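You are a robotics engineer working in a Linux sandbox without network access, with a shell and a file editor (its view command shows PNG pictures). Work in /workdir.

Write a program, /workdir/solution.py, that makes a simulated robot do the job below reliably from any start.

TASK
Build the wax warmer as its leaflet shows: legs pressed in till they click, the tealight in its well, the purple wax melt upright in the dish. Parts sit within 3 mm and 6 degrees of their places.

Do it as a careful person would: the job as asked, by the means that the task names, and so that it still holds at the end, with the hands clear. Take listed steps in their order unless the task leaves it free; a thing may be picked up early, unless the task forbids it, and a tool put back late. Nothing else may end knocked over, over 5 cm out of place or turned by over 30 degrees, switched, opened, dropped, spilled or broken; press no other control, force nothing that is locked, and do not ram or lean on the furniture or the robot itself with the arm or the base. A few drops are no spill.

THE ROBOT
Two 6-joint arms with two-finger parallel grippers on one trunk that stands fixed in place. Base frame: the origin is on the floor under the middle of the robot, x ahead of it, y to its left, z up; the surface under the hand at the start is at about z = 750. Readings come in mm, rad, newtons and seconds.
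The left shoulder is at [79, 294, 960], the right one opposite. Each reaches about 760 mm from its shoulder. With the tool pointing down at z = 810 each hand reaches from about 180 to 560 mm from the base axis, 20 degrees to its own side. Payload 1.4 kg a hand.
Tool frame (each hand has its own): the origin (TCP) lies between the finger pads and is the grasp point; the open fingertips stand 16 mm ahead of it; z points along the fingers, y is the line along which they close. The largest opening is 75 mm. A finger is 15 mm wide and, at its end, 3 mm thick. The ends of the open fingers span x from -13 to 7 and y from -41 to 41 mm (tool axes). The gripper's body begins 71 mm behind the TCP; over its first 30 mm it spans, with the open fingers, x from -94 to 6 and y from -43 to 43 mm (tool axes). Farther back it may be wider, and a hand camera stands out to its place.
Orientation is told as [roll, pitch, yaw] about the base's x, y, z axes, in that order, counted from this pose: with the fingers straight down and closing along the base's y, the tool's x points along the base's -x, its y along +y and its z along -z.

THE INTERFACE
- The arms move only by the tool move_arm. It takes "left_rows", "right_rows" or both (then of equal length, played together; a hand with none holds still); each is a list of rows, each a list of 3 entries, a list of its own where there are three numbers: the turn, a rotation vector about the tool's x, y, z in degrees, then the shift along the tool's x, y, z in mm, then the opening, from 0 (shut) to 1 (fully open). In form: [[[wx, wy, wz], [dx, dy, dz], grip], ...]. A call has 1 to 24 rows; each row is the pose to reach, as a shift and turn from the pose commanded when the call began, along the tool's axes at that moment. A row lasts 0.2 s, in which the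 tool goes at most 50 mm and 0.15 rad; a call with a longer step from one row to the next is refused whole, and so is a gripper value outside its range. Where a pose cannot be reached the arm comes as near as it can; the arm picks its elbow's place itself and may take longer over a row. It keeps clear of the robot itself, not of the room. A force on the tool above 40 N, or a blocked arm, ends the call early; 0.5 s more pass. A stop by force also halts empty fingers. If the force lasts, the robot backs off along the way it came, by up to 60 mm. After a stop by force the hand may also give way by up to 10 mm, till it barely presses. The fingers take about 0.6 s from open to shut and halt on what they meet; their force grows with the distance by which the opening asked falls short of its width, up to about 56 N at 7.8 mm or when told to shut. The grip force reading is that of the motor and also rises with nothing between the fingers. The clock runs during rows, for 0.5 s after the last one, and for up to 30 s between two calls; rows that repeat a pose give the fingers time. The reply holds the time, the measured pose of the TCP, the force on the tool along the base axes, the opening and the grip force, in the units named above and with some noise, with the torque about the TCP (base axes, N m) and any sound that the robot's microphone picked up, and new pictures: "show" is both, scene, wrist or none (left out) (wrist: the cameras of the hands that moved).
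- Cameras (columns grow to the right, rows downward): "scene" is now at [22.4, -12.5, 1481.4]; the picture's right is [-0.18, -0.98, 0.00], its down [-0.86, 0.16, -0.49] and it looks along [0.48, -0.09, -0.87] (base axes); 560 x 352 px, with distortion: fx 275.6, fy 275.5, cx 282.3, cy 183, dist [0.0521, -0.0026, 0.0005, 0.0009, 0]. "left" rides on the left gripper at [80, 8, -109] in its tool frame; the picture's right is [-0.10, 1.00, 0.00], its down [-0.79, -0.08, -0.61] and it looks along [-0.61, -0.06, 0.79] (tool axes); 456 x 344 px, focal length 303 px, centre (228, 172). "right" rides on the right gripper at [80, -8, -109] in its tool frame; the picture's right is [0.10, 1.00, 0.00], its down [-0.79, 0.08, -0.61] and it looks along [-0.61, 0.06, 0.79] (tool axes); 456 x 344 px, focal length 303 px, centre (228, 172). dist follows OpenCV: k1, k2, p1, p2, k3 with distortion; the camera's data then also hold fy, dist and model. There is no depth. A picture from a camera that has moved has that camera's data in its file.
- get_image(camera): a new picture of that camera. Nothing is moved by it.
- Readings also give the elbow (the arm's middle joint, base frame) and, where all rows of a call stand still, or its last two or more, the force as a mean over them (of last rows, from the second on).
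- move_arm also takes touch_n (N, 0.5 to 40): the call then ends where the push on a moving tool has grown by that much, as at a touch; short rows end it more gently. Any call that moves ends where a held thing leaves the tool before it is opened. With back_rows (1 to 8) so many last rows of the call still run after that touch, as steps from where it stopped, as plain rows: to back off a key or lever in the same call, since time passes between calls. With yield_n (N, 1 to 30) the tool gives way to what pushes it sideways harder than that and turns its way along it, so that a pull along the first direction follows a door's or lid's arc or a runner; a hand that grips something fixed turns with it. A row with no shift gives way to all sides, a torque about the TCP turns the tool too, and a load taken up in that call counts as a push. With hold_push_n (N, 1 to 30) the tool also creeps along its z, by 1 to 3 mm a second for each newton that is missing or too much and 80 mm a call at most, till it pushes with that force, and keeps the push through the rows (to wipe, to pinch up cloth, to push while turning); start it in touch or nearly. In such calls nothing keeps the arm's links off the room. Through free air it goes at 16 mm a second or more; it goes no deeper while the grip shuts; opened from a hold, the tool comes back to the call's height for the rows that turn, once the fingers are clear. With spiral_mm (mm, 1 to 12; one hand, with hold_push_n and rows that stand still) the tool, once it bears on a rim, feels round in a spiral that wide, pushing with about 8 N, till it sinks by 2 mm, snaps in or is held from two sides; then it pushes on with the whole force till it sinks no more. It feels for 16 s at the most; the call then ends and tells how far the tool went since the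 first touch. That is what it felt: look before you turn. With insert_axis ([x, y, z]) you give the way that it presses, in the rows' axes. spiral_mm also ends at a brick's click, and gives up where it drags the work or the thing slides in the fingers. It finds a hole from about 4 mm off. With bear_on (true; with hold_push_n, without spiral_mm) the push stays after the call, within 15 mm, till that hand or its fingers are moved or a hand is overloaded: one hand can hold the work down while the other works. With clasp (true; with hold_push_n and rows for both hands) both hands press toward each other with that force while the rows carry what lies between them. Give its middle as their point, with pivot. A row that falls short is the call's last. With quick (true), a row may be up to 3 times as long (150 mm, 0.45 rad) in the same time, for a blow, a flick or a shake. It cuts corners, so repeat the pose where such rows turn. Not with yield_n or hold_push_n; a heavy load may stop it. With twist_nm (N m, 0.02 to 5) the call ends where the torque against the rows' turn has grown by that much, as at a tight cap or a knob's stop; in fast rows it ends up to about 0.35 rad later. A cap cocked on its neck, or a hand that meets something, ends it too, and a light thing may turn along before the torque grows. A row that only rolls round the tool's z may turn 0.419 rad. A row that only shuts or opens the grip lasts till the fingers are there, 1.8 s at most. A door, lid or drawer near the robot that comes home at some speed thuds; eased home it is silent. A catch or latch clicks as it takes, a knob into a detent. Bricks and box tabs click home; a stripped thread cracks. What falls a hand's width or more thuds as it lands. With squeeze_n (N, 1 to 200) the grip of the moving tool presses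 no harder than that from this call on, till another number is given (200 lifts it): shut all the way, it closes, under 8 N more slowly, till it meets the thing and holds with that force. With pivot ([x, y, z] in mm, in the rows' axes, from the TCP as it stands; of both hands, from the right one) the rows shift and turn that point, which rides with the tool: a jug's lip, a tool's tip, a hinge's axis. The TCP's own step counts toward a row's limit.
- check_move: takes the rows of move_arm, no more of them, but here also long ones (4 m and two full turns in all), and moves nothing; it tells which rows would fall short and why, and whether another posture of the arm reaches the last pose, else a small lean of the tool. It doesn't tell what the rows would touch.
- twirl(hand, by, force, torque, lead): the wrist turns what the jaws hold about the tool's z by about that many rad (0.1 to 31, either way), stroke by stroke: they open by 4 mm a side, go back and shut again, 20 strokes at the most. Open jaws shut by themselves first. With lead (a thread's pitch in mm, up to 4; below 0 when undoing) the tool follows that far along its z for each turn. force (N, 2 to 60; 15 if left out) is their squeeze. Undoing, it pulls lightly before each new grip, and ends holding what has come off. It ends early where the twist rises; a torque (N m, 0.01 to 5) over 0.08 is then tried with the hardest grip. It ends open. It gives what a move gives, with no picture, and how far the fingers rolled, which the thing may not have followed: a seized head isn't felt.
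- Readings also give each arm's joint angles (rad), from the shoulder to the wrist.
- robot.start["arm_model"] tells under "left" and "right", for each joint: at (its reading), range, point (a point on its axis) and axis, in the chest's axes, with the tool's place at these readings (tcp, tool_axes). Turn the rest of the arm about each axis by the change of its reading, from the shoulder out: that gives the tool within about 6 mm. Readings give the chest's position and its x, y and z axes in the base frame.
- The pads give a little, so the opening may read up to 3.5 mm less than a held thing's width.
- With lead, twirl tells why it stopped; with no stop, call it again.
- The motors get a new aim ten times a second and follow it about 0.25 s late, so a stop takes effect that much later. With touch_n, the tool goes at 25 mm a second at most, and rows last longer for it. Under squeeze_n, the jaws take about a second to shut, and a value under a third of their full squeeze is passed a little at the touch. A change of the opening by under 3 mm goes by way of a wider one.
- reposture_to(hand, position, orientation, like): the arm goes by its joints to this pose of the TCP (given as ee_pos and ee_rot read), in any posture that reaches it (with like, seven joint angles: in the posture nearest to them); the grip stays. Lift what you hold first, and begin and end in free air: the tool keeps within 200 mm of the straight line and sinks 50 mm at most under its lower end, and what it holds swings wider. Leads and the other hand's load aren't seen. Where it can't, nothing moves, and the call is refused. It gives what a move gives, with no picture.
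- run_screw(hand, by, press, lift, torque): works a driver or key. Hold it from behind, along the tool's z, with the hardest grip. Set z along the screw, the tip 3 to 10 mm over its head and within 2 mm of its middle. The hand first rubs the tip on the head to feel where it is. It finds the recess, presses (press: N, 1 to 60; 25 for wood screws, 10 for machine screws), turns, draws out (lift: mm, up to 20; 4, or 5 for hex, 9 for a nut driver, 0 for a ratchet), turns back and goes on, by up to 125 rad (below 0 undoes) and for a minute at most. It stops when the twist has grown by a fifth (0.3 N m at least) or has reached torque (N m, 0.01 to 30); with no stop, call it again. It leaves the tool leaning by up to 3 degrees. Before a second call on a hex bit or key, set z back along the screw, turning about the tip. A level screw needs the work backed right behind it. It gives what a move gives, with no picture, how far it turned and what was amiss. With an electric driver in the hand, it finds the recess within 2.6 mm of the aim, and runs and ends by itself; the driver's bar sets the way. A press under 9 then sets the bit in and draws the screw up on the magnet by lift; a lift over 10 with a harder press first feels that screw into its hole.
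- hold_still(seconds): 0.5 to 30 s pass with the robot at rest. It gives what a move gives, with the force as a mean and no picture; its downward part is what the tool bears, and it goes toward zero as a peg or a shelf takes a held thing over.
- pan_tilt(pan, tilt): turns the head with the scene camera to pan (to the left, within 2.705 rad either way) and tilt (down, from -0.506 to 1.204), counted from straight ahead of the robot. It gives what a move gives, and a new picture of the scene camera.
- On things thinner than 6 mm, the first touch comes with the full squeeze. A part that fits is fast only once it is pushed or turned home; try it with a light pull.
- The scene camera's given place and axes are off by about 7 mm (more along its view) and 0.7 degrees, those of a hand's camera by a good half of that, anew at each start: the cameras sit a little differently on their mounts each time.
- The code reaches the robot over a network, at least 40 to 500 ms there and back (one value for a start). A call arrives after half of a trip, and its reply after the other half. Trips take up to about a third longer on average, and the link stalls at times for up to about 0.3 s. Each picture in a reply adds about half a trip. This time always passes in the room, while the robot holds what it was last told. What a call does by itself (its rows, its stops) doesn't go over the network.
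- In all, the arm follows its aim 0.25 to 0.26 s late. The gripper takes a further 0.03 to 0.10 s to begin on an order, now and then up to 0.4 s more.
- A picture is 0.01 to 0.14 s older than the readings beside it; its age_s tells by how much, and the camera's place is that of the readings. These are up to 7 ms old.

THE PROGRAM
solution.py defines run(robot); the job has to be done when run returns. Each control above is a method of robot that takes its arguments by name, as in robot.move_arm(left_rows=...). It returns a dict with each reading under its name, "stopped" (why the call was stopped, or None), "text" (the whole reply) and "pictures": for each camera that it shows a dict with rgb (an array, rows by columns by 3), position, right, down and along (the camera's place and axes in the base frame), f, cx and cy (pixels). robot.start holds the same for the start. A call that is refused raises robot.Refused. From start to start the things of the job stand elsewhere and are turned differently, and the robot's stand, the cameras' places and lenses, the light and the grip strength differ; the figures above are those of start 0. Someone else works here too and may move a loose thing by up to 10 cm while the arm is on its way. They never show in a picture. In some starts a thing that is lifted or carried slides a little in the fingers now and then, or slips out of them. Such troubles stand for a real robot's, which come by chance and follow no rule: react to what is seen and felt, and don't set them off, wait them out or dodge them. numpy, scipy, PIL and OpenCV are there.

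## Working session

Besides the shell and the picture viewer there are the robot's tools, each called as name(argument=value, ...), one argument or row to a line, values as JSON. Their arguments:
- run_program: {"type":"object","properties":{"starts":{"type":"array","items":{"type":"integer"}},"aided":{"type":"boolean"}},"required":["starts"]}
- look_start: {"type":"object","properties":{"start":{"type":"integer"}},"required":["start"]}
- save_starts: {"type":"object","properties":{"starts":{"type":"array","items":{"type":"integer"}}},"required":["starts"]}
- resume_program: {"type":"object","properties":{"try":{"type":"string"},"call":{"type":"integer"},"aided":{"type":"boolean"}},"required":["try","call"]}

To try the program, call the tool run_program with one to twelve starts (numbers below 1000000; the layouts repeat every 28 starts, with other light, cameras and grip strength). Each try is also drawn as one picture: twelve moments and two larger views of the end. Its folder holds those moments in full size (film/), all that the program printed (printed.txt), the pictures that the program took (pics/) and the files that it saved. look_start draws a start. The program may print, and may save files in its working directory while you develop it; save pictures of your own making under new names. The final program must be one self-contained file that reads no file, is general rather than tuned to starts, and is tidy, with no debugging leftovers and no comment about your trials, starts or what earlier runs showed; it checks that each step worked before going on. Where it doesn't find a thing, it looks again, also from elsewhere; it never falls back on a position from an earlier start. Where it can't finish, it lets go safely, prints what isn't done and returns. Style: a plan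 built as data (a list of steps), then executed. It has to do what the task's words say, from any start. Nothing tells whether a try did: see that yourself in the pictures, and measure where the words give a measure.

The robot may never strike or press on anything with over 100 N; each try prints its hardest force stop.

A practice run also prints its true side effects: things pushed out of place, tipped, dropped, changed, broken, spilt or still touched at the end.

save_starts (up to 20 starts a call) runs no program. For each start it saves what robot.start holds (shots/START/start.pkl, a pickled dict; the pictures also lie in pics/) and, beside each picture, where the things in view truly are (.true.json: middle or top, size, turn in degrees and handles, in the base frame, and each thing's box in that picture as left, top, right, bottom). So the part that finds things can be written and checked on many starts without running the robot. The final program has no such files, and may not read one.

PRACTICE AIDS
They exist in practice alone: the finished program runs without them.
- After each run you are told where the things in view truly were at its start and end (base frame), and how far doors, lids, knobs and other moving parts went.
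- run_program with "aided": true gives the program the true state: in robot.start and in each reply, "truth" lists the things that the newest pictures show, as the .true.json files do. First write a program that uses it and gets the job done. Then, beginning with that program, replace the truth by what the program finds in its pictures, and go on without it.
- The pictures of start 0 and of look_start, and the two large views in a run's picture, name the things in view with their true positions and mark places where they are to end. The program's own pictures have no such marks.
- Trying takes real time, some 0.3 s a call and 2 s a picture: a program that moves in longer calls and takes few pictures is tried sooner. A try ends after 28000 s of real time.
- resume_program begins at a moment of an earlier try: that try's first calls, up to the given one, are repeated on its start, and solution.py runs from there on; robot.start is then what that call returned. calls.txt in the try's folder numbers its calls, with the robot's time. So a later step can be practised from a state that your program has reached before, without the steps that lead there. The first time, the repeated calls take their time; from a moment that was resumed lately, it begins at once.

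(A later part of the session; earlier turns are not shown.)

```bash
cd /workdir; ls runs | tail -8; grep "ALONG\|INJECT wedge" runs/052*/dbg.txt | head -40; cat mk.sh; wc -l core.py solution.py; cat dev/tail.py
```

```text
049_start25
049_start26
049_start27
050_start21
050_start22
052_start49
052_start50
052_start77
runs/052_start49/dbg.txt:INJECT wedge
runs/052_start49/dbg.txt:ALONG False 14.2 w [43.2, 75.1]
runs/052_start50/dbg.txt:INJECT wedge
runs/052_start50/dbg.txt:ALONG False 12.8 w [74.9, 43.2]
runs/052_start77/dbg.txt:INJECT wedge
runs/052_start77/dbg.txt:ALONG False 12.2 w [43.0, 74.9]
#!/bin/bash
cd /workdir; cat src/[a-h]_*.py > core.py; cat core.py dev/tail.py > solution.py; python3 -c "import ast;ast.parse(open('solution.py').read())"
  2025 core.py
  2237 solution.py
  4262 total


# ======== development hooks (not part of the final program)
import pickle, time, traceback, zlib
DBG = []; REC = []; DRAW = {}
def say(*a): DBG.append(' '.join(str(x) for x in a))
np.set_printoptions(suppress=True, precision=1, linewidth=200)
class Spy:
    def __init__(s, robot): s.r = robot; s.start = robot.start; s.Refused = robot.Refused; REC.append(('start', None, robot.start))
    def __getattr__(s, name):
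        def f(**kw):
            if len(REC) > 1000: raise RuntimeError('watchdog')
            try: r = getattr(s.r, name)(**kw)
            except s.r.Refused as e:
                REC.append((name, kw, str(e))); say('REFUSED', name, e); raise
            REC.append((name, kw, r))
            extra = [x for x in r['text'].split('\n') if x and not x.startswith(('left_', 'right_', 'chest', 'head', 'time', 'left joints', 'right joints', 'picture', 'truth', 'stops so far', 'stopped in'))]
            if name == 'move_arm':
                side = 'left' if 'left_rows' in kw else 'right'
                say(f'  #{len(REC)-1} {side[0]} n{len(kw[side+"_rows"])} p', np.array(r[side+'_ee_pos']), 'F', np.round(r[side+'_force']).astype(int), 'w', r[side+'_gripper_width'], r['stopped'] or '', extra or '')
            elif extra and extra != ['taken']: say('  #', len(REC)-1, name, extra)
            return r
        return f
JOB = [None]; STEP = [None]; FOCUS = []; INR = [0]
def hook(cls, name, before=None, after=None):
    old = getattr(cls, name)
    def new(self, *a, **k):
        c = before(self, *a, **k) if before else None
        r = old(self, *a, **k)
        if after: after(self, r, c, *a, **k)
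        return r
    setattr(cls, name, new)
def nm(b): return b.side if isinstance(b, Arm) else b.shape.name
class Note:
    def __init__(s, p): s.n, s.name, s.log, s.marks = p.n, p.name, p.log, p.marks
    def __str__(s): return f'  pic #{s.n} {s.name} ' + ' '.join(s.log)
def _pic(self, r, c, *a, **k):
    self.n = len(REC)-1; self.name = a[1].parent.side[0] if a[1].parent else 's'; self.log = []; self.marks = []
    DBG.append(Note(self))
hook(Picture, '__init__', after=_pic)
def _snd(self, r, c, *a, **k):
    lag = self.command-self.reading
    if abs(lag).max() > 0.025: DBG[-1] = str(DBG[-1]) + ' lag ' + str(np.round(1000*lag).astype(int))
hook(Arm, 'send', after=_snd)
def _fit0(self, body, *a, **k):
    return invert(self.camera.pose()) @ body.pose()
def _fit(self, r, c, body, *a, **k):
    if not r or INR[0]: return
    o = self.outline(body)
    if len(o.pixels) < 5: return
    off, found = self.find_edges(o, o.pixels, 2)
    good = found & (abs(off) < 1.1); sure = o.sure; d = np.linalg.norm((invert(self.camera.pose()) @ body.pose() - c)[:3, 3])
    if not FOCUS or body in FOCUS: self.log.append(f'{nm(body)[:5]}{"" if r > 0 else "!"}({len(off)} {100*good[sure].mean() if sure.any() else 0:.0f} d{d:.1f})')
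    self.marks.append((o.pixels, good, r > 0))
hook(Picture, 'fit', _fit0, _fit)
_weigh = weigh
def weigh(pictures, body, guesses):
    cs = [_fit0(p, body) for p in pictures]; INR[0] = 1; lost = body.lost
    r = _weigh(pictures, body, guesses); INR[0] = 0
    for p, c in zip(pictures, cs): _fit(p, r or -1, c, body)
    if lost: say(f'  WEIGH {nm(body)} merit {r:.1f} middle', body.middle(), 'tilt %.0f' % (tilt_of(body.pose())/DEG), 'dir %.0f' % (np.arctan2(body.pose()[1, 2], body.pose()[0, 2])/DEG), 'on', body.parent and nm(body.parent), f'cpu {time.process_time():.0f}')
    return r
hook(Picture, 'search', after=lambda self, r, c, mark, *a, **k: self.log.append(f'[{mark.colour} {r[0][0]:.2f} {r[1][0]:.2f}]'))
for _n in ('survey', 'calibrate', 'pick', 'place', 'release', 'find', 'back_off'):
    hook(Job, _n, lambda self, *a, _n=_n, **k: say(_n, f'cpu {time.process_time():.0f}'))
hook(Job, 'identify', lambda self, part, spot, homes: say('identify at', spot[:3, 3], round(yaw_of(spot)/DEG)))
def _look(self, r, c, arms, focus=()):
    FOCUS.clear(); st = STEP[0]
    for th in focus:
        if st and th is st.part and (isinstance(th.parent, Arm) or th.parent is st.support):
            o = invert(self.seat_pose(st)) @ th.pose()
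            say('  =', 'off', self.offset(st), 'tilt %.1f' % (tilt_of(o)/DEG), *(('yaw %.1f' % wrap(yaw_of(o)/DEG, 120),) if th is self.ring else ()), *(('in hand', th.relative()[:3, 3], '%.1f' % (np.arctan2(th.relative()[0, 2], -th.relative()[2, 2])/DEG)) if isinstance(th.parent, Arm) else ()))
hook(Job, 'look', lambda self, arms, focus=(): FOCUS.__setitem__(slice(None), focus), after=_look)
def _nm(self, g, c, step):
    if g[0] is None: say('GRASP none'); return
    if g[1] is None: say('GRASP held', g[2].name, self.seat_pose(g[2])[:3, 3]); return
    H = step.part.pose() @ g[1]
    say('GRASP', g[2].name, g[0].side, 'pitch', round(np.arctan2(g[1][2, 0], -g[1][2, 2])/DEG * -1), 'h %.0f' % g[1][2, 3], 'head', round(heading_of(H)/DEG), 'q', np.round(g[0].inverse(H), 1), 'to', self.seat_pose(g[2])[:3, 3], f'cpu {time.process_time():.0f}')
hook(Job, 'next_move', after=_nm)
hook(Job, 'shove_plan', after=lambda self, r, c, part: say('GRASP shove', r[0].side, r[1][0][:3, 3], r[1][3][:3, 3], 'tilt %.0f head %.0f' % (180-tilt_of(r[1][0])/DEG, heading_of(r[1][0])/DEG), f'cpu {time.process_time():.0f}'))
hook(Job, 'place', lambda self, step, arm: STEP.__setitem__(0, step))
hook(Job, '__init__', lambda self, *a: JOB.__setitem__(0, self))
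hook(Job, 'came_along', after=lambda self, r, c, thing, h: say('ALONG', r, '%.1f' % h, 'w', [a.width for a in self.arms]))
WEDGE = []
_open = Arm.set_opening
def _wide(self, width, **k):
    if WEDGE and 30 < width < 35 and JOB[0].melt.parent is JOB[0].dish: width = WEDGE.pop(); say('INJECT wedge')
    return _open(self, width, **k)
Arm.set_opening = _wide
_mi = Mishap.__init__
def _m(self, *a): say('MISHAP', *a); _mi(self, *a)
Mishap.__init__ = _m
INJECT = []
def _tip(job, part, tilts):
    """Put a part on the table at the given tilts, one after the other, and forget where it is."""
    holds, pitches = hold_poses(part.shape.grip)
    for tilt, middle in tilts:
        for attempt in range(4):
            try:
                if attempt: job.back_off()
                job.survey([job.base])
                homes = [(job.block, s) for s in job.vacant(job.block, SLOTS, part)] if part.shape is LEG else []
                if not part.known: job.find(part, homes)
                if isinstance(part.parent, Arm):
                    arm = part.parent; job.place(job.put_down(arm), arm); part.lost = True; job.find(part, homes)
                job.park(); job.inspect(part)
                spots = []
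                for s in [st for sts in job.stops(part) for st in sts if st.support is None][:4]: spots.append(s.seat[:2, 3])
                moves = [Step('tip', part, None, part.shape.lying(h*DEG, tilt, [*sp, TABLE + middle]), 4, 0) for sp in spots[:3] for h in range(0, 360 if tilt else 1, 30)]
                picks = job.grasp_costs(part, part.pose(), holds, np.ones(len(holds), bool)); possible = np.isfinite(picks).any((0, 2, 3))
                totals = np.array([picks + job.grasp_costs(part, job.seat_pose(m), holds, possible).min(2)[:, :, None] for m in moves]).reshape(-1, 2, *holds.shape[:2])
                if not np.isfinite(totals).any(): say('INJECT impossible', nm(part), tilt); return
                m, side, kind, spin = np.unravel_index(totals.argmin(), totals.shape)
                say('INJECT', nm(part), tilt, 'pitch', pitches[kind], side)
                job.pick(part, job.arms[side], holds[kind, spin]); job.place(moves[m], job.arms[side]); part.lost = True
                break
            except Mishap: pass
def _inject(self, r, c):
    while INJECT:
        name, tilts = INJECT.pop(0)
        part = self.legs[1] if name == 'leg' else getattr(self, name)
        _tip(self, part, tilts)
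        if INJECT:
            try: self.find(part, [])
            except Mishap: pass
    say('INJECTED')
hook(Job, 'prepare', after=_inject)
SHIFT = {}
def _shift(self, step, arm):
    d = SHIFT.pop(len(self.mounted), None)
    if d is not None:
        say('INJECT base shift', d); self.base.local = frame(position=d) @ self.base.local
hook(Job, 'place', _shift)
_run = run
def finish():
    job = JOB[0]
    if job:
        for th in job.things(): say('END', nm(th), th.pose()[:3, 3], round(yaw_of(th.pose())/DEG), 'tilt %.1f' % (tilt_of(th.pose())/DEG))
    open('dbg.txt', 'w').write('\n'.join(str(x) for x in DBG) + '\n')
FORCE = []
_next = Job.next_move
def _forced(self, step):
    if step.part.shape.name in FORCE and tilt_of(step.part.pose()) > 1 and step.part.parent is None:
        FORCE.remove(step.part.shape.name); return None, None, step
    return _next(self, step)
Job.next_move = _forced
FLIP = []
def _flip(self, r, c, part, homes):
    if FLIP and part.shape is LEG and part.parent is None and FLIP.pop():
        say('INJECT flip'); part.turn(frame(ry(np.pi), LEG.height * UP))
hook(Job, 'find', after=_flip)
DUMP = []
_place = Job.place
def _dump(self, step, arm):
    if DUMP and step.part.shape.name == DUMP[0]:
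        DUMP.pop(0); old = self.vacant; self.vacant = lambda support, holes, leg: []
        stop = self.put_down(arm); self.vacant = old
        say('INJECT dump', stop.seat[:3, 3], 'tilt %.0f' % (tilt_of(stop.seat)/DEG)); STEP[0] = stop
        return _place(self, stop, arm)
    return _place(self, step, arm)
Job.place = _dump
DROP = {}
_rng = np.random.default_rng(); _due = {}; _seen = set()
def _plan_drop(self, r, c, arm, part):
    _due.clear()
    if id(part) not in _seen and _rng.random() < DROP.get(part.shape.name, 0): _due[arm.side] = int(_rng.integers(4, 30))
    _seen.add(id(part))
hook(Job, 'take_hold', after=_plan_drop)
hook(Job, 'watch', lambda self, *a: _due.clear())
_call = Link.call
def _dropping(self, control, **kw):
    for arm in getattr(self, 'arms', []):
        rows = kw.get(f'{arm.side}_rows')
        if rows and arm.held and arm.side in _due:
            k = _due[arm.side]; _due[arm.side] -= len(rows)
            if k < len(rows):
                del _due[arm.side]; rows = [list(r) for r in rows[:k + 1]]
                rows += [[*rows[-1][:2], min((arm.width + 7) / 75, 1)]] * 3 * (len(rows) < 21); rows[k] = [*rows[k][:2], min((arm.width + 7) / 75, 1)]
                reply = _call(self, control, **{f'{arm.side}_rows': rows[:24]})
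                reply = dict(_call(self, control, **{f'{arm.side}_rows': [[[0, 0, 0], [0, 0, 0], 0]] * 2}))
                say('INJECT drop', nm(arm.held), arm.held.middle())
                arm.held.lost = arm.width < 3; reply['stopped'] = 'stopped by an injected drop'
                return reply
    return _call(self, control, **kw)
Link.call = _dropping
RESUME = None
def _resume(robot):
    import copy
    start = dict(robot.start); start['pictures'] = {s: robot.get_image(camera=s)['pictures'][s] for s in ('left', 'right')}
    spy = Spy(robot); spy.start = start; REC[0] = ('start', None, start)
    job = Job(spy); count, name, last = RESUME; steps = job.plan()
    part = job.legs[0] if name == 'leg' else getattr(job, name)
    for b in [s.part for s in steps[:count]] + [part]:
        if b in job.untouched: job.untouched.remove(b)
    for arm in job.arms: Picture(start['pictures'][arm.side], arm.camera, []).fit(arm)
    job.persist(job.prepare); job.inspect(job.base)
    for s in steps[:count]:
        s = job.complete(s); s.part.put(s.support, s.seat, [0.01, 0.01, 0, .5, .5, .3]); job.mounted.append(s.part)
    if name == 'leg': part = min(job.legs, key=lambda l: np.linalg.norm(l.middle()[:2] - last[3:]))
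    part.put(None, frame(position=last[:3]), np.zeros(6)); part.lost = True
    job.plan = lambda: steps[count:count + 1]; job.prepare = lambda: None
    job.build()
def run(robot):
    try: _resume(robot) if RESUME else _run(Spy(robot))
    except Exception:
        say(traceback.format_exc()); print(traceback.format_exc()[-90:])
    finish()
    for name, kw, r in REC:
        if isinstance(r, dict):
            for c in r['pictures'].values():
                if not isinstance(c['rgb'], bytes): c['rgb'] = cv2.imencode('.png', np.ascontiguousarray(c['rgb']))[1].tobytes()
    pickle.dump((REC, [(n.n, n.name, n.marks) for n in DBG if isinstance(n, Note)]), open('rec.pkl', 'wb'))
```

```bash
cd /workdir; cat src/h_job.py
```

```text
# ---------------------------------------------------------------- the job

# The part goes to `seat` in the support's axes (in the room's, with no support), sinking `depth` from where it
# could first touch. It is pushed there with `push` newtons, or with none just set down; one that `clicks` is then
# pressed home.
Step = namedtuple('Step', 'name part support seat depth push clicks', defaults=[False])

PRESSES = (9, 12, 17, 23, 30)
ATTEMPTS = 8
PATIENCE = 2                       # looks that miss a held part before it is put down to be found anew


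def seat_at(x, y, z):
    return frame(position=(x, y, z))


def pooled(part, costs):
    """Costs by arm and kind of hold, with the spins that come to the same for the part along an axis of their own."""
    return costs.reshape(*costs.shape[:2], 3 if part.shape.keyed else len(SPINS), -1)


class Job(Scene):
    def __init__(self, robot):
        super().__init__(robot)
        self.mounted, self.tried = [], []

    def plan(self):
        return [Step('tealight in its well', self.tealight, self.base, seat_at(0, 0, 17), 5, 3),
                Step('first leg pressed in', None, self.base, None, 11, 6, True),
                Step('second leg pressed in', None, self.base, None, 11, 6, True),
                Step('third leg pressed in', None, self.base, None, 11, 6, True),
                Step('ring on the legs', self.ring, self.base, seat_at(0, 0, 97), 12, 2),
                Step('dish in the ring', self.dish, self.ring, seat_at(0, 0, -6), 6, 0),
                Step('melt in the dish', self.melt, self.dish, seat_at(0, 0, 5), 21, 0)]

    def complete(self, step):
        """Fill in which leg goes next and into which hole: the nearest leg into the farthest free hole."""
        if step.part is not None:
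            return step
        away = lambda T: np.linalg.norm(T[:2, 3])
        leg = min((leg for leg in self.legs if leg not in self.mounted),
                  key=lambda leg: (leg.known and leg.parent is self.block, away(leg.pose())))
        holes = self.vacant(self.base, [seat_at(*hole, 11) for hole in HOLES], leg)
        return step._replace(part=leg, seat=max(holes, key=lambda hole: away(self.base.pose() @ hole)))

    def vacant(self, support, holes, leg):
        taken = [other.relative() for other in self.legs if other is not leg and other.parent is support]
        return [hole for hole in holes if all(np.linalg.norm((T - hole)[:2, 3]) > 20 for T in taken)]

    def seat_pose(self, step):
        T = step.seat if step.support is None else step.support.pose() @ step.seat
        if step.support in (self.ring, self.dish):
            T[:2, 3] = (T[:2, 3] + self.base.pose()[:2, 3]) / 2
        return T

    def offset(self, step):
        return (step.part.pose() - self.seat_pose(step))[:3, 3]

    def entered(self, step):
        """Whether a leg is far enough in its hole to stick there."""
        offset = self.offset(step)
        return step.clicks and offset[2] < step.depth - 2.5 and np.linalg.norm(offset[:2]) < 3 and self.upright(step)

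    def upright(self, step):
        return tilt_of(invert(self.seat_pose(step)) @ step.part.pose()) < 5 * DEG

    def seated(self, step, tolerance):
        place = step.part.pose()[:3, 3]
        off_axis = max(np.linalg.norm((place - thing.pose()[:3, 3])[:2]) for thing in (step.support, self.base))
        return off_axis < tolerance and abs(self.offset(step)[2]) < 2.5 and self.upright(step)

    # choosing a grasp

    def stops(self, part):
        """Lists of places to put a part down and take it anew: its block, else on the table, upright at best.

        A part that cannot be turned all the way is let go leaning, and tips the rest by itself.
        """
        shape, spots = part.shape, []
        if shape is LEG:
            yield [Step('leg put back', part, self.block, slot, 11, 2) for slot in self.vacant(self.block, SLOTS, part)]
        grid = self.corner() + list(product(range(-330, -130, 20), range(0, 640, 20), [10]))
        free = np.min([thing.distance(grid) for thing in self.things() if thing is not part], 0)
        awkward = 0.1 * np.linalg.norm(grid - part.middle(), axis=1) + 0.15 * abs(grid[:, 0] - 380)
        for i in np.argsort(awkward - np.minimum(free, 110)):
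            if free[i] > max(shape.radius, shape.height / 2) + 12 and len(spots) < 4:
                if all(np.linalg.norm(grid[i] - spot) > 110 for spot in spots):
                    spots.append(grid[i])
        for tilt in [rest + lean for rest, _ in shape.rests[:2] for lean in (0, 12, 25)] + [72, 50, 135, 165]:
            on_edge = shape.height / 2 * abs(np.cos(tilt * DEG)) + shape.radius * np.sin(tilt * DEG)
            middle = TABLE + dict(shape.rests).get(tilt, on_edge)
            headings = np.arange(0, 360 if tilt else 1, 30) * DEG
            poses = [shape.lying(heading, tilt, [*spot[:2], middle]) for spot in spots for heading in headings]
            yield [Step(f'{shape.name} put down', part, None, T, 4, 0) for T in poses]

    def grasp_costs(self, part, T, holds, kinds, width=None):
        """The cost of each hold of some kinds, with each arm, for a part at T."""
        width, slack = width or opening_for(part.shape, T), 0.5 if tilt_of(T) < 0.1 else 5.0
        costs = np.full((2, *holds.shape[:2]), np.inf)
        for side, arm in enumerate(self.arms):
            costs[side, kinds] = self.room(arm).hold_costs(part, T @ holds[kinds], width, slack)
        return pooled(part, costs)

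    def carry_costs(self, step, arm):
        """The cost of bringing the held part to a seat, for each spin of it."""
        spins = SPINS[::12] if step.part.shape.keyed and step.support else SPINS
        hands = self.seat_pose(step) @ spins @ invert(step.part.relative())
        return self.room(arm).hold_costs(step.part, hands, arm.width + 8, 3.0), hands

    def next_move(self, step):
        """The arm and hold for the part, and where it goes with them: to its seat, or to a stop on the way.

        The hold is None for a part that is in a hand already, and so is the arm for one that no hand can take.
        """
        part, (holds, pitches) = step.part, hold_poses(step.part.shape.grip)
        carrier = part.parent if isinstance(part.parent, Arm) else None
        if carrier and self.entered(step):
            return carrier, None, step
        if carrier and carrier.unseen < PATIENCE and self.carry_costs(step, carrier)[0].min() < np.inf:
            return carrier, None, step
        usable = (pitches >= -65) & (pitches <= 10)
        goal = self.grasp_costs(part, self.seat_pose(step), holds, usable, part.shape.grip.width + 8).min(2)
        goal += (0.7 * abs(pitches + 24) + 1.5 * np.maximum(-pitches - 35, 0) + 0.5 * holds[:, 0, 2, 3])[:, None]

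        def onward(stop):
            """The cost of the way to a stop, and of going on from there unless the part is left to tip."""
            T, cost = self.seat_pose(stop), 0
            if stop.support or any(abs(tilt * DEG - tilt_of(T)) < 0.01 for tilt, _ in part.shape.rests):
                cost = (self.grasp_costs(part, T, holds, usable).min(2) + goal).min()
            return min(cost, 500) + 0.15 * np.linalg.norm(T[:3, 3] - part.middle())

        if carrier:
            return carrier, None, self.put_down(carrier, onward)
        picks = self.grasp_costs(part, part.pose(), holds, np.ones(len(holds), bool)) + self.repeats(part, holds)
        possible = np.isfinite(picks).any((0, 2, 3))
        for moves in chain([[step]], self.stops(part)) if possible.any() else ():
            arrivals = [goal if move is step else self.grasp_costs(part, self.seat_pose(move), holds, possible).min(2)
                        + onward(move) for move in moves]
            totals = np.array([picks + arrival[:, :, None] for arrival in arrivals]).reshape(-1, 2, *holds.shape[:2])
            if np.isfinite(totals).any():
                move, side, kind, spin = np.unravel_index(totals.argmin(), totals.shape)
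                self.tried.append((part, side, (part.pose() @ holds[kind, spin])[:3, :3]))
                return self.arms[side], holds[kind, spin], moves[move]
        return None, None, step

    def repeats(self, part, holds):
        """An added cost for holds like those that were tried on the part before."""
        costs, turns = np.zeros((2, *holds.shape[:2])), (part.pose() @ holds)[..., :3, :3]
        for old, side, R in self.tried:
            costs[side] += 15 * (old is part) * ((turns * R).sum((-1, -2)) > 2.9)
        return pooled(part, costs)

    def put_down(self, arm, onward=lambda stop: 0):
        """The best stop for the part that an arm holds."""
        for stops in self.stops(arm.held):
            costs = [self.carry_costs(stop, arm)[0].min() + onward(stop) for stop in stops]
            if np.isfinite(costs).any():
                return stops[np.argmin(costs)]
        raise Mishap(f'cannot put the {arm.held.shape.name} down')

    # taking a part

    def astray(self, part):
        self.disturb(part)
        part.lost = True
        return Mishap(f'the {part.shape.name} is not where it was')

    def pick(self, part, arm, hold):
        grip, planned, middle = part.shape.grip, part.pose(), part.middle()
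        opening = opening_for(part.shape, planned)
        tip_gap = self.room(arm).grip_gaps(arm.reach(planned @ hold), opening, part)[1]
        hand = lambda gap: raised(part.pose() @ hold, gap + max(0.7 - tip_gap, 0))

        def check():
            if self.look([arm], [part])[1] or np.linalg.norm(part.middle() - middle) > 15:
                raise self.astray(part)
            if part.pose()[:3, 2] @ planned[:3, 2] < 0:
                raise Mishap(f'the {part.shape.name} lies the other way round')

        arm.set_opening(opening)
        self.travel(arm, above(arm, hand(0), 85))
        in_view = np.interp(np.pi - tilt_of(hand(0)), np.array([25, 35, 55]) * DEG, (85, 62, 45))
        if in_view < 80:
            arm.feel(arm.line(hand(in_view)), 20.0)
        check()
        arm.feel(arm.line(hand(33)), 20.0)
        check()
        arm.settle(hand(20), ANCHOR, 1.0)
        check()
        for _ in range(3):
            arm.feel(arm.line(hand(0)), 6.0)
            check()
            if np.linalg.norm((arm.pose() - hand(0))[:3, 3]) < 3.5:
                break
        arm.set_opening(0, squeeze_n=grip.squeeze)
        self.disturb(part)
        if not grip.width - 6 < arm.width < grip.width + 3:
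            part.lost = True
            raise Mishap(f'the fingers missed the {part.shape.name}')
        self.take_hold(arm, part)

    def take_hold(self, arm, part):
        """The part now rides with the hand, centred and squared by the fingers."""
        T, offset = invert(arm.pose()) @ part.pose(), part.shape.grip.offset
        along = apply(invert(T), ANCHOR)[2] * UP
        R = rotation(np.cross(T[:3, 2], unit(T[:3, 2] * [1, 0, 1]))) @ T[:3, :3]
        point = apply(T, along)
        point[1] = np.sign(point[1]) * offset
        part.put(arm, frame(R, point - R @ along), np.zeros(6))
        askew = 0.03 if offset else 0.008
        part.loosen([askew, 0.025, askew, 1.2, 0.5, 1.2], arm.pose())
        arm.held, arm.unseen = part, 0
        self.belief.fade(arm.drift, 0.8, DRIFT)

    def check_hold(self, arm, landmarks=(), watched=False, sunk=False):
        """See that the part is still in the fingers, and how, and that one of some landmarks is in its place.

        A part that is sunk in its seat need not show, nor one that is being put down because it did not.
        """
        part, missed = arm.held, []
        if arm.holds():
            part.loosen([0.002, 0.01, 0.003, 0.25, 0.05, 0.6], arm.grip_axes())
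            missed = self.look([arm, self.other(arm)][:1 + watched], [*landmarks, part])[1]
        if not arm.holds():
            raise Mishap(f'the {part.shape.name} slipped out of the fingers')
        if landmarks and all(thing in missed for thing in landmarks):
            self.in_doubt = True
            raise Mishap(f'the {landmarks[0].shape.name} is not where it was')
        arm.unseen = arm.unseen + 1 if part in missed and not sunk else 0
        if 0 < arm.unseen <= PATIENCE:
            part.loosen([0.03, 0.2, 0.03, 3, 0.3, 5], arm.grip_axes())
            raise Mishap(f'cannot make out the {part.shape.name} in the fingers')

    # freeing a part that has come to lie too close to something

    def shove_ways(self, part):
        """Pairs of a way to come at the part and a stroke to push it by, the best first."""
        hull, ways = apply(part.pose(), part.shape.hull), []
        others = [thing for thing in self.things() if thing is not part]

        def room(points):
            front = points[:, 0].min() - self.table()[0, 0] - 40
            return min(front, self.edge_gap(points), *(thing.distance(points).min() for thing in others))

        sides = np.arange(0, 360, 90 if part.shape is LEG else 15) * DEG
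        for turn, veer, length in product(sides, np.array([0, 12, -12, 25, -25]) * DEG, (70, 30)):
            way = rz(bearing_of(part.pose()) + turn)[:, 0]
            stroke = length * rz(veer) @ way
            now, *later = [room(hull + share * stroke) for share in (0, 0.15, 0.35, 0.65, 1)]
            if min(later) > min(now, 10) - 1.5:
                rolling = abs(np.sin(turn)) * np.sin(tilt_of(part.pose()))
                far = min(np.linalg.norm(part.middle() + stroke - arm.shoulder) for arm in self.arms)
                ways.append((5 * abs(veer) + 20 * rolling + 0.3 * max(far, 480) - min(later[-1], 30), way, stroke))
        return [way[1:] for way in sorted(ways, key=lambda way: way[0])]

    def pusher(self, part, way, stroke):
        """The arm that can make such a stroke with shut fingers and the poses of its hand, or None."""
        middle, steps, rooms = part.middle(), np.arange(70.0), [self.room(arm) for arm in self.arms]
        turns = np.array(list(product((-40, -20, 0, 20, 40), (0, 20, 35, 48, 60), (0, 45, -45, 90, -90)))) * DEG
        reach = steps[part.distance(middle - steps[:, None] * way) < 2].max(initial=0)
        path, best = (0 * way, 9 * way, 9 * way + stroke / 2, 9 * way + stroke), (np.inf, None)
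        for room, (turn, pitch, spin), aside in product(rooms, turns, (0, 4, -4)):
            R = rz(room.arm.heading_to(middle) + turn) @ ry(-pitch) @ rz(spin) @ TOOL_DOWN
            tip = middle - (reach + 14) * way + aside * np.cross(UP, way)
            tip[2] = max(middle[2] - 6, TABLE + 2.5) + abs(R[2, :2]) @ [7.3, 2.5]
            hands = [frame(R, tip + shift - R @ TIP_CORNERS.mean(0)) for shift in path]
            cost = 80 * abs(R[:, 0] @ way) + 4 * abs(aside)
            for hand in hands:
                if cost < best[0]:
                    cost += room.pose_cost(None if hand is hands[0] else part, raised(hand, 4), 0, -0.5)
            best = min(best, (cost, (room.arm, hands)), key=lambda plan: plan[0])
        return best[1]

    def shove_plan(self, part):
        """The arm and the poses of its hand to push the part into the open, at best to where a hand can take it."""
        holds, first = hold_poses(part.shape.grip)[0][::3], None
        for way, stroke in self.shove_ways(part):
            plan = self.pusher(part, way, stroke)
            if plan and self.grasp_costs(part, shifted(part.pose(), stroke), holds, slice(None)).min() < np.inf:
                return plan
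            first = first or plan
        if first:
            return first
        part.lost = True
        raise Mishap(f'no hand can get at the {part.shape.name}')

    def shove(self, part):
        (arm, hands), planned = self.shove_plan(part), part.middle()
        arm.set_opening(0)
        self.travel(arm, above(arm, hands[0], 85))
        for gap in (35, 15, 0):
            self.look([arm], [part])
            shift = (part.middle() - planned) * [1, 1, 0]
            if np.linalg.norm(shift) > 15:
                raise self.astray(part)
            arm.feel(arm.line(shifted(hands[0], shift + gap * UP)), 10.0)
        self.disturb(part)
        part.put(None, shifted(part.pose(), (hands[-1] - hands[1])[:3, 3]), np.zeros(6), lost=True)
        arm.feel([arm.reach(shifted(hand, shift)) for hand in hands[1:]], 3.0)
        self.rise(arm, 70)

    # placing a part

    def place(self, step, arm):
        if not self.entered(step):
            self.carry(step, arm)
        if step.support is None:
            arm.feel(arm.line(self.hand_pose(step, 2)), 8.0)
            step.part.lost = True
            return self.release(arm, None)
        watched = self.watch(step, arm)
        warmer = [self.base, self.ring] if self.ring in self.mounted else [self.base]
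        landmarks = [self.block] if step.support is self.block else warmer

        def check():
            sunk = step.part.shape is not LEG and self.offset(step)[2] < step.depth / 2
            self.check_hold(arm, landmarks, watched, sunk)

        def centre(gap, stride):
            """Bring the part to a height over its seat, until it is in line with it or has caught on an edge."""
            if abs(self.offset(step)[2] - gap - 7) > 4:
                arm.feel(arm.line(self.hand_pose(step, gap + 7)), stride)
            for _ in range(3):
                arm.settle(self.hand_pose(step, gap), step.part.relative()[:3, 3])
                check()
                offset = self.offset(step)
                if np.linalg.norm(offset[:2]) < 0.8 or (gap < 1 and offset[2] > 4):
                    return

        check()
        for attempt in range(5):
            if attempt and step.part.shape.keyed:
                step.part.loosen([0, 0, 0.2, 0, 0, 0])
            if not self.entered(step):
                centre(step.depth + 3, 12.0)
            if not step.push:
                centre(0.7, 5.0)
            elif self.sink(step, arm) and step.clicks:
                self.mounted.append(step.part)
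                return self.release(arm, step.support)
            else:
                check()
            deep_enough = (max(step.depth / 2, 3) if step.push else 4) + 0.6 * attempt
            if not step.clicks and self.offset(step)[2] < deep_enough:
                return self.release(arm, step.support)
        raise Mishap(f'the {step.part.shape.name} does not go into its place')

    def lift(self, arm):
        """Lift the held part clear of what it stands on or in, further if it slides in the fingers."""
        clear = arm.held.middle()[2] + 22
        for _ in range(3):
            if arm.held.middle()[2] < clear and self.room(arm).clearance(arm.joints(), arm.width) < 20:
                arm.fly(arm.line(raised(arm.pose(), 32)), 12.0)
                self.check_hold(arm)

    def carry(self, step, arm):
        """Take the part low over the table, so that it cannot fall far, and up only next to a high seat."""
        self.lift(arm)
        costs, hands = self.carry_costs(step, arm)
        if costs.min() == np.inf:
            raise Mishap(f'cannot bring the {step.part.shape.name} to its place as it is held')
        hand, offset = hands[costs.argmin()], self.offset(step)
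        aside = BASE.radius + step.part.shape.radius + 35
        if offset[2] < -30 and np.linalg.norm(offset[:2]) > aside:
            near = shifted(hand, aside * unit(offset * [1, 1, 0]))
            stages = [above(arm, near, height) for height in (offset[2] + 20, step.depth + 40)]
            if all(q is not None and self.room(arm).clearance(q, arm.width) > 20 for q in stages):
                for q in stages:
                    self.travel(arm, q)
        self.travel(arm, above(arm, hand, step.depth + 40))
        self.check_hold(arm)
        arm.feel(arm.line(self.hand_pose(step, step.depth + 20)), 12.0)

    def hand_pose(self, step, gap):
        """The pose of the hand that holds the part squarely over its seat."""
        seat = self.seat_pose(step)
        spin = yaw_of(invert(seat) @ step.part.pose())
        if step.part.shape.keyed and step.support:
            spin -= wrap(spin, 120 * DEG)
        return raised(seat @ frame(rz(spin)) @ invert(step.part.relative()), gap)

    def watch(self, step, arm):
        """Bring the free hand's camera to where it sees the seat from the side."""
        watcher, seat, height = self.other(arm), self.seat_pose(step), step.part.shape.height
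        target = apply(seat, 12 * UP)
        turn = wrap(heading_of(arm.pose()) - watcher.sign * 75 * DEG - watcher.heading_to(target))
        must_see = apply(seat, [(0, 0, z) for z in (height if height < 30 else 14, 28, 40)])
        return self.face(watcher, target, turn, -20, 245, must_see)

    def sink(self, step, arm):
        """Lower the part straight into its seat, push it, and ease off. Tells whether it clicked."""
        level, foot = raised(arm.pose(), -self.offset(step)[2]), step.part.relative()[:3, 3]
        short = lambda: max(self.offset(step)[2], 0)
        if not self.entered(step):
            arm.follow(arm.line(raised(level, step.depth - 5 if step.clicks else -1)), 3.0)
        arm.press(raised(level, max(short() - 3, -1)), foot, step.push)
        for force in PRESSES if step.clicks else ():
            if self.link.clicked or (force > 9 and short() > step.depth - 2):
                break
            arm.press(raised(level, max(short() - 2, 0)), foot, force)
        arm.press(raised(level, short() - 1), foot, 0)
        return self.link.clicked

    def release(self, arm, support):
        part, arm.held = arm.held, None
        part.attach(support)
        if support is self.dish:
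            self.leave_dish(arm)
        else:
            arm.set_opening(min(part.shape.grip.width + 14, FULL_OPENING))
            arm.fly(arm.line(raised(arm.pose(), 14)), 6.0)
        top = part.middle()[2] + part.shape.height / 2
        self.rise(arm, max(top + 40 - arm.pose()[2, 3], 15))

    def leave_dish(self, arm):
        """Open no wider than the dish allows and draw the fingers out; if it comes along, go down and open less."""
        level, width = arm.pose(), MELT.grip.width
        room = gripper_distance(apply(invert(level) @ self.dish.pose(), DISH_MOUTH), width).min()
        for spare in (np.clip(2 * room - 5, 2, 5), 1.3, 0.5):
            arm.set_opening(width + spare)
            arm.fly(arm.line(raised(level, 11)), 6.0)
            if not self.came_along(self.dish, arm.pose()[2, 3] - level[2, 3]):
                return
            arm.feel(arm.line(level), 4.0)
            arm.set_opening(0)
        raise Mishap('the dish sticks to the fingers')

    def came_along(self, thing, height):
        """Whether a thing shows better that much higher than where it stood."""
        self.link.call('hold_still', seconds=0.5)
        pictures, before, merits = [self.picture(arm) for arm in self.arms], thing.save(), []
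        for lift in (0, height):
            thing.nudge(lift * UP)
            thing.loosen([0.03, 0.03, 0, 1, 1, 1])
            merits.append(sum(picture.fit(thing) for picture in pictures))
            thing.restore(before)
        return merits[1] > max(merits[0], 0) + 1

    def verify(self, step, arm):
        """Look at the part now that it is let go."""
        part = step.part
        if part in self.mounted:
            return part.put(step.support, step.seat, [0.01, 0.01, 0, 0.3, 0.3, 0.3])
        part.loosen([0.03, 0.03, 0.03, 1.0, 1.0, 1.0])
        if step.support in (self.ring, self.dish):
            step.support.loosen([0, 0, 0, 0.8, 0.8, 0])
        if self.look([arm, self.other(arm)], [part])[1]:
            part.lost = True
            raise Mishap(f'cannot see the {part.shape.name} where it was put')

    def accept(self, step):
        """The part sits in its place; there it lies flat."""
        T = invert(step.support.pose()) @ step.part.pose()
        flat = frame(rz(yaw_of(T)), (*T[:2, 3], step.seat[2, 3]))
        step.part.put(step.support, flat, [0.003, 0.003, 0.01, 0.5, 0.5, 0.3])
        self.mounted.append(step.part)

    # the whole

    def homes(self, step):
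        """The supports and seats that the part of a step may be found in."""
        if step.clicks:
            return [(self.block, slot) for slot in self.vacant(self.block, SLOTS, step.part)] + [(self.base, step.seat)]
        return [(self.rest, seat_at(0, 0, 14))] * (step.part is self.ring) + [(step.support, step.seat)]

    def mount(self, step):
        if self.in_doubt or not any(arm.held for arm in self.arms):
            self.survey([self.base])
            self.inspect(self.base)
        step = self.complete(step)
        part = step.part
        for _ in range(8):
            if part in self.mounted:
                return
            if not part.known:
                self.find(part, self.homes(step))
            if not isinstance(part.parent, Arm):
                tries = sum(old is part for old, _, _ in self.tried)
                if not step.clicks and self.seated(step, min(2.0 + 0.25 * tries, 3.0)):
                    return self.accept(step)
                self.park()
                self.inspect(part)
            arm, hold, move = self.next_move(step)
            if arm is None:
                self.shove(part)
                continue
            if hold is not None:
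                self.pick(part, arm, hold)
            self.place(move, arm)
            if part.known:
                self.verify(move, arm)
        raise Mishap(f'the {part.shape.name} does not sit in its place')

    def prepare(self):
        self.survey([self.base, self.block])
        self.calibrate()
        self.site.attach(None)
        self.wall_gap = next(self.views()).wall_behind(self.site.pose()[:3, 3])
        self.survey(self.untouched)

    def back_off(self):
        """Take the hands straight up from whatever they were at; a leg that sticks in the base stays there."""
        for arm in self.arms:
            part = arm.held
            if part and not arm.holds():
                part.attach(None)
                part.lost, arm.held = True, None
            elif part and part.shape is LEG and self.base.distance(apply(part.pose(), 2 * UP)) < 0:
                self.release(arm, self.base)
            if arm.grip == 0 and not arm.held:
                arm.set_opening(min(arm.width + 14, FULL_OPENING))
            if self.room(arm).clearance(arm.joints(), arm.width) < 25 or arm.pose()[2, 3] < TABLE + 150:
                self.rise(arm, 70)

    def persist(self, action, *arguments):
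        """Try something until it works; the last mishap is passed on."""
        for attempt in range(ATTEMPTS):
            try:
                if attempt:
                    self.back_off()
                return action(*arguments)
            except SETBACKS as mishap:
                if attempt == ATTEMPTS - 1:
                    raise
                print(f'{mishap}; trying again')

    def withdraw(self):
        """Put down whatever is held, and take the hands away."""
        for arm in self.arms:
            if arm.held:
                self.place(self.put_down(arm), arm)
        self.park()

    def build(self):
        steps = self.plan()
        try:
            for arm in self.arms:
                Picture(self.link.robot.start['pictures'][arm.side], arm.camera, []).fit(arm)
            self.persist(self.prepare)
            for step in steps:
                self.link.clicked = False
                self.persist(self.mount, step)
        except SETBACKS as mishap:
            print(f'giving up: {mishap}')
            print('not done: ' + '; '.join(step.name for step in steps[len(self.mounted):]))
        try:
            self.back_off()
            self.persist(self.withdraw)
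        except SETBACKS as mishap:
            print(f'the hands are not clear: {mishap}')


def run(robot):
    Job(robot).build()
```

```bash
cd /workdir; for r in runs/052_start49 runs/052_start50 runs/052_start77; do echo == $r; grep -n -B3 -A12 "INJECT wedge" $r/dbg.txt | cut -c1-200; done; cat src/d_arm.py | sed -n 1,400p | grep -n "def set_opening" -A22
```

```text
== runs/052_start49
408-  pic #402 r base(41 100 d0.3) ring(92 98 d0.2) melt(5 20 d0.1)
409-  = off [0.4 0.3 1.3] tilt 0.4 in hand [ 8.9 -0.2 29.8] -24.3
410-release cpu 61
411:INJECT wedge
412-  #403 l n2 p [397.5 -88.1 879.4] F [0 0 0] w 41.4  
413-  #404 l n5 p [398.  -88.2 893.4] F [ 1 -1  0] w 43.2  
414-  pic #406 l dish(154 100 d1.1) dish(150 42 d4.5)
415-  pic #407 r dish(66 96 d0.1) dish!(63 44 d0.0)
416-ALONG False 14.2 w [43.2, 75.1]
417-  #408 l n2 p [399.1 -87.5 912.4] F [-2  2 -1] w 43.2  
418-  pic #410 l melt(63 70 d1.8)
419-  pic #411 r melt(22 79 d2.0)
420-  = off [ 0.1  0.7 -0.9] tilt 0.6
421-back_off cpu 62
422-  #412 l n24 p [ 230.5   98.  1088.5] F [0 0 0] w 43.2  
423-  #413 l n2 p [ 227.3  100.3 1055.5] F [0 0 0] w 43.2  
== runs/052_start50
430-  pic #426 l base(55 98 d0.5) ring(126 80 d0.1) melt(7 75 d0.1)
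431-  = off [ 0.4 -0.2  0.9] tilt 0.7 in hand [12.8  0.1 28.7] -34.1
432-release cpu 61
433:INJECT wedge
434-  #427 r n2 p [429.1 -96.7 883.5] F [-1  0  1] w 41.0  
435-  #428 r n5 p [429.6 -97.2 897.7] F [0 0 0] w 43.2  
436-  pic #430 l dish(82 62 d0.9) dish!(82 22 d0.0)
437-  pic #431 r dish(154 99 d1.2) dish!(139 22 d0.0)
438-ALONG False 12.8 w [74.9, 43.2]
439-  #432 r n2 p [428.9 -97.9 919.9] F [-1 -1 -1] w 43.2  
440-  pic #434 r melt(55 86 d1.8)
441-  pic #435 l melt(27 82 d1.8)
442-  = off [-0.7 -0.7 -0.2] tilt 0.6
443-back_off cpu 62
444-  #436 l n6 p [ 230.9  118.  1054.5] F [ 0 -1  0] w 74.9  
445-  #437 l n23 p [ 179.3  520.2 1052.7] F [ 0 -1  0] w 74.9  
== runs/052_start77
513-  pic #502 r base(38 100 d0.1) ring(96 98 d0.1) melt(5 40 d0.1)
514-  = off [-0.1  0.5  0. ] tilt 0.4 in hand [ 9.1  0.3 30.7] -26.2
515-release cpu 103
516:INJECT wedge
517-  #503 l n2 p [395.5 -86.8 880.2] F [ 0 -1  2] w 42.2  
518-  #504 l n5 p [395.5 -86.1 891.9] F [ 1  0 -1] w 43.0  
519-  pic #506 l dish(153 99 d0.2) dish(141 37 d1.2)
520-  pic #507 r dish(67 78 d0.6) dish(65 60 d0.5)
521-ALONG False 12.2 w [43.0, 74.9]
522-  #508 l n2 p [396.  -85.3 912.3] F [0 0 0] w 43.0  
523-  pic #510 l melt(58 83 d1.3)
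524-  pic #511 r melt(20 83 d1.2)
525-  = off [-0.3  0.3 -1.4] tilt 0.8
526-back_off cpu 104
527-  #512 l n24 p [ 233.2  101.2 1110. ] F [0 0 1] w 43.0  
528-  #513 l n3 p [ 229.4  103.6 1054.5] F [0 1 1] w 43.0  
261:    def set_opening(self, width, **options):
262-        self.grip = min(width / FULL_OPENING, 1.0)
263-        self.send([self.command] * 2, **options)
264-
265-
266-class Link:
267-    """The robot, with the arms kept up to date on every reply."""
268-
269-    def __init__(self, robot, belief):
270-        self.robot, self.reply = robot, robot.start
271-        self.clicked = self.knocked = False
272-        self.arms = [Arm(self, side, belief) for side in ('left', 'right')]
273-
274-    def call(self, control, **arguments):
275-        try:
276-            reply = getattr(self.robot, control)(**arguments)
277-        except self.robot.Refused as refusal:
278-            raise Mishap(f'{control} was refused: {refusal}') from refusal
279-        self.clicked |= any(sound in reply.get('heard', '') for sound in ('snap', 'click'))
280-        if 'left_joint angles' in reply:
281-            self.reply = reply
282-            for arm in self.arms:
283-                arm.take_reading()
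```

```bash
cd /workdir; ls runs/049_start22 runs/050_start22; cat runs/049_start22/printed.txt; wc -l runs/049_start22/calls.txt; ls runs | grep "^05"; diff src_v10/h_job.py src_v11/h_job.py
```

```text
runs/049_start22:
calls.txt
film
film.png
pics
printed.txt
solution.py

runs/050_start22:
calls.txt
dbg.txt
film
film.png
pics
printed.txt
rec.pkl
solution.py
the tealight is not where it was; trying again
cannot see the melt where it was put; trying again
cannot find the melt; trying again
cannot find the melt; trying again
cannot find the melt; trying again
cannot find the melt; trying again
cannot find the melt; trying again
cannot find the melt; trying again
giving up: cannot find the melt
not done: melt in the dish
2292 runs/049_start22/calls.txt
050_start21
050_start22
052_start49
052_start50
052_start77
407c407,411
<         arm.set_opening(min(part.shape.grip.width + (5 if support is self.dish else 14), FULL_OPENING))
---
>         if support is self.dish:
>             self.leave_dish(arm)
>         else:
>             arm.set_opening(min(part.shape.grip.width + 14, FULL_OPENING))
>             arm.fly(arm.line(raised(arm.pose(), 14)), 6.0)
409d412
<         arm.fly(arm.line(raised(arm.pose(), 14)), 6.0)
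411a415,438
>     def leave_dish(self, arm):
>         """Open no wider than the dish allows and draw the fingers out; if it comes along, go down and open less."""
>         level, width = arm.pose(), MELT.grip.width
>         room = gripper_distance(apply(invert(level) @ self.dish.pose(), DISH_MOUTH), width).min()
>         for spare in (np.clip(2 * room - 5, 2, 5), 1.3, 0.5):
>             arm.set_opening(width + spare)
>             arm.fly(arm.line(raised(level, 11)), 6.0)
>             if not self.came_along(self.dish, arm.pose()[2, 3] - level[2, 3]):
>                 return
>             arm.feel(arm.line(level), 4.0)
>             arm.set_opening(0)
>         raise Mishap('the dish sticks to the fingers')
> 
>     def came_along(self, thing, height):
>         """Whether a thing shows better that much higher than where it stood."""
>         self.link.call('hold_still', seconds=0.5)
>         pictures, before, merits = [self.picture(arm) for arm in self.arms], thing.save(), []
>         for lift in (0, height):
>             thing.nudge(lift * UP)
>             thing.loosen([0.03, 0.03, 0, 1, 1, 1])
>             merits.append(sum(picture.fit(thing) for picture in pictures))
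>             thing.restore(before)
>         return merits[1] > max(merits[0], 0) + 1
> 
470c497,498
<         self.wall_gap = next(self.views()).wall_behind(self.leaflet.pose()[:3, 3])
---
>         self.site.attach(None)
>         self.wall_gap = next(self.views()).wall_behind(self.site.pose()[:3, 3])
```

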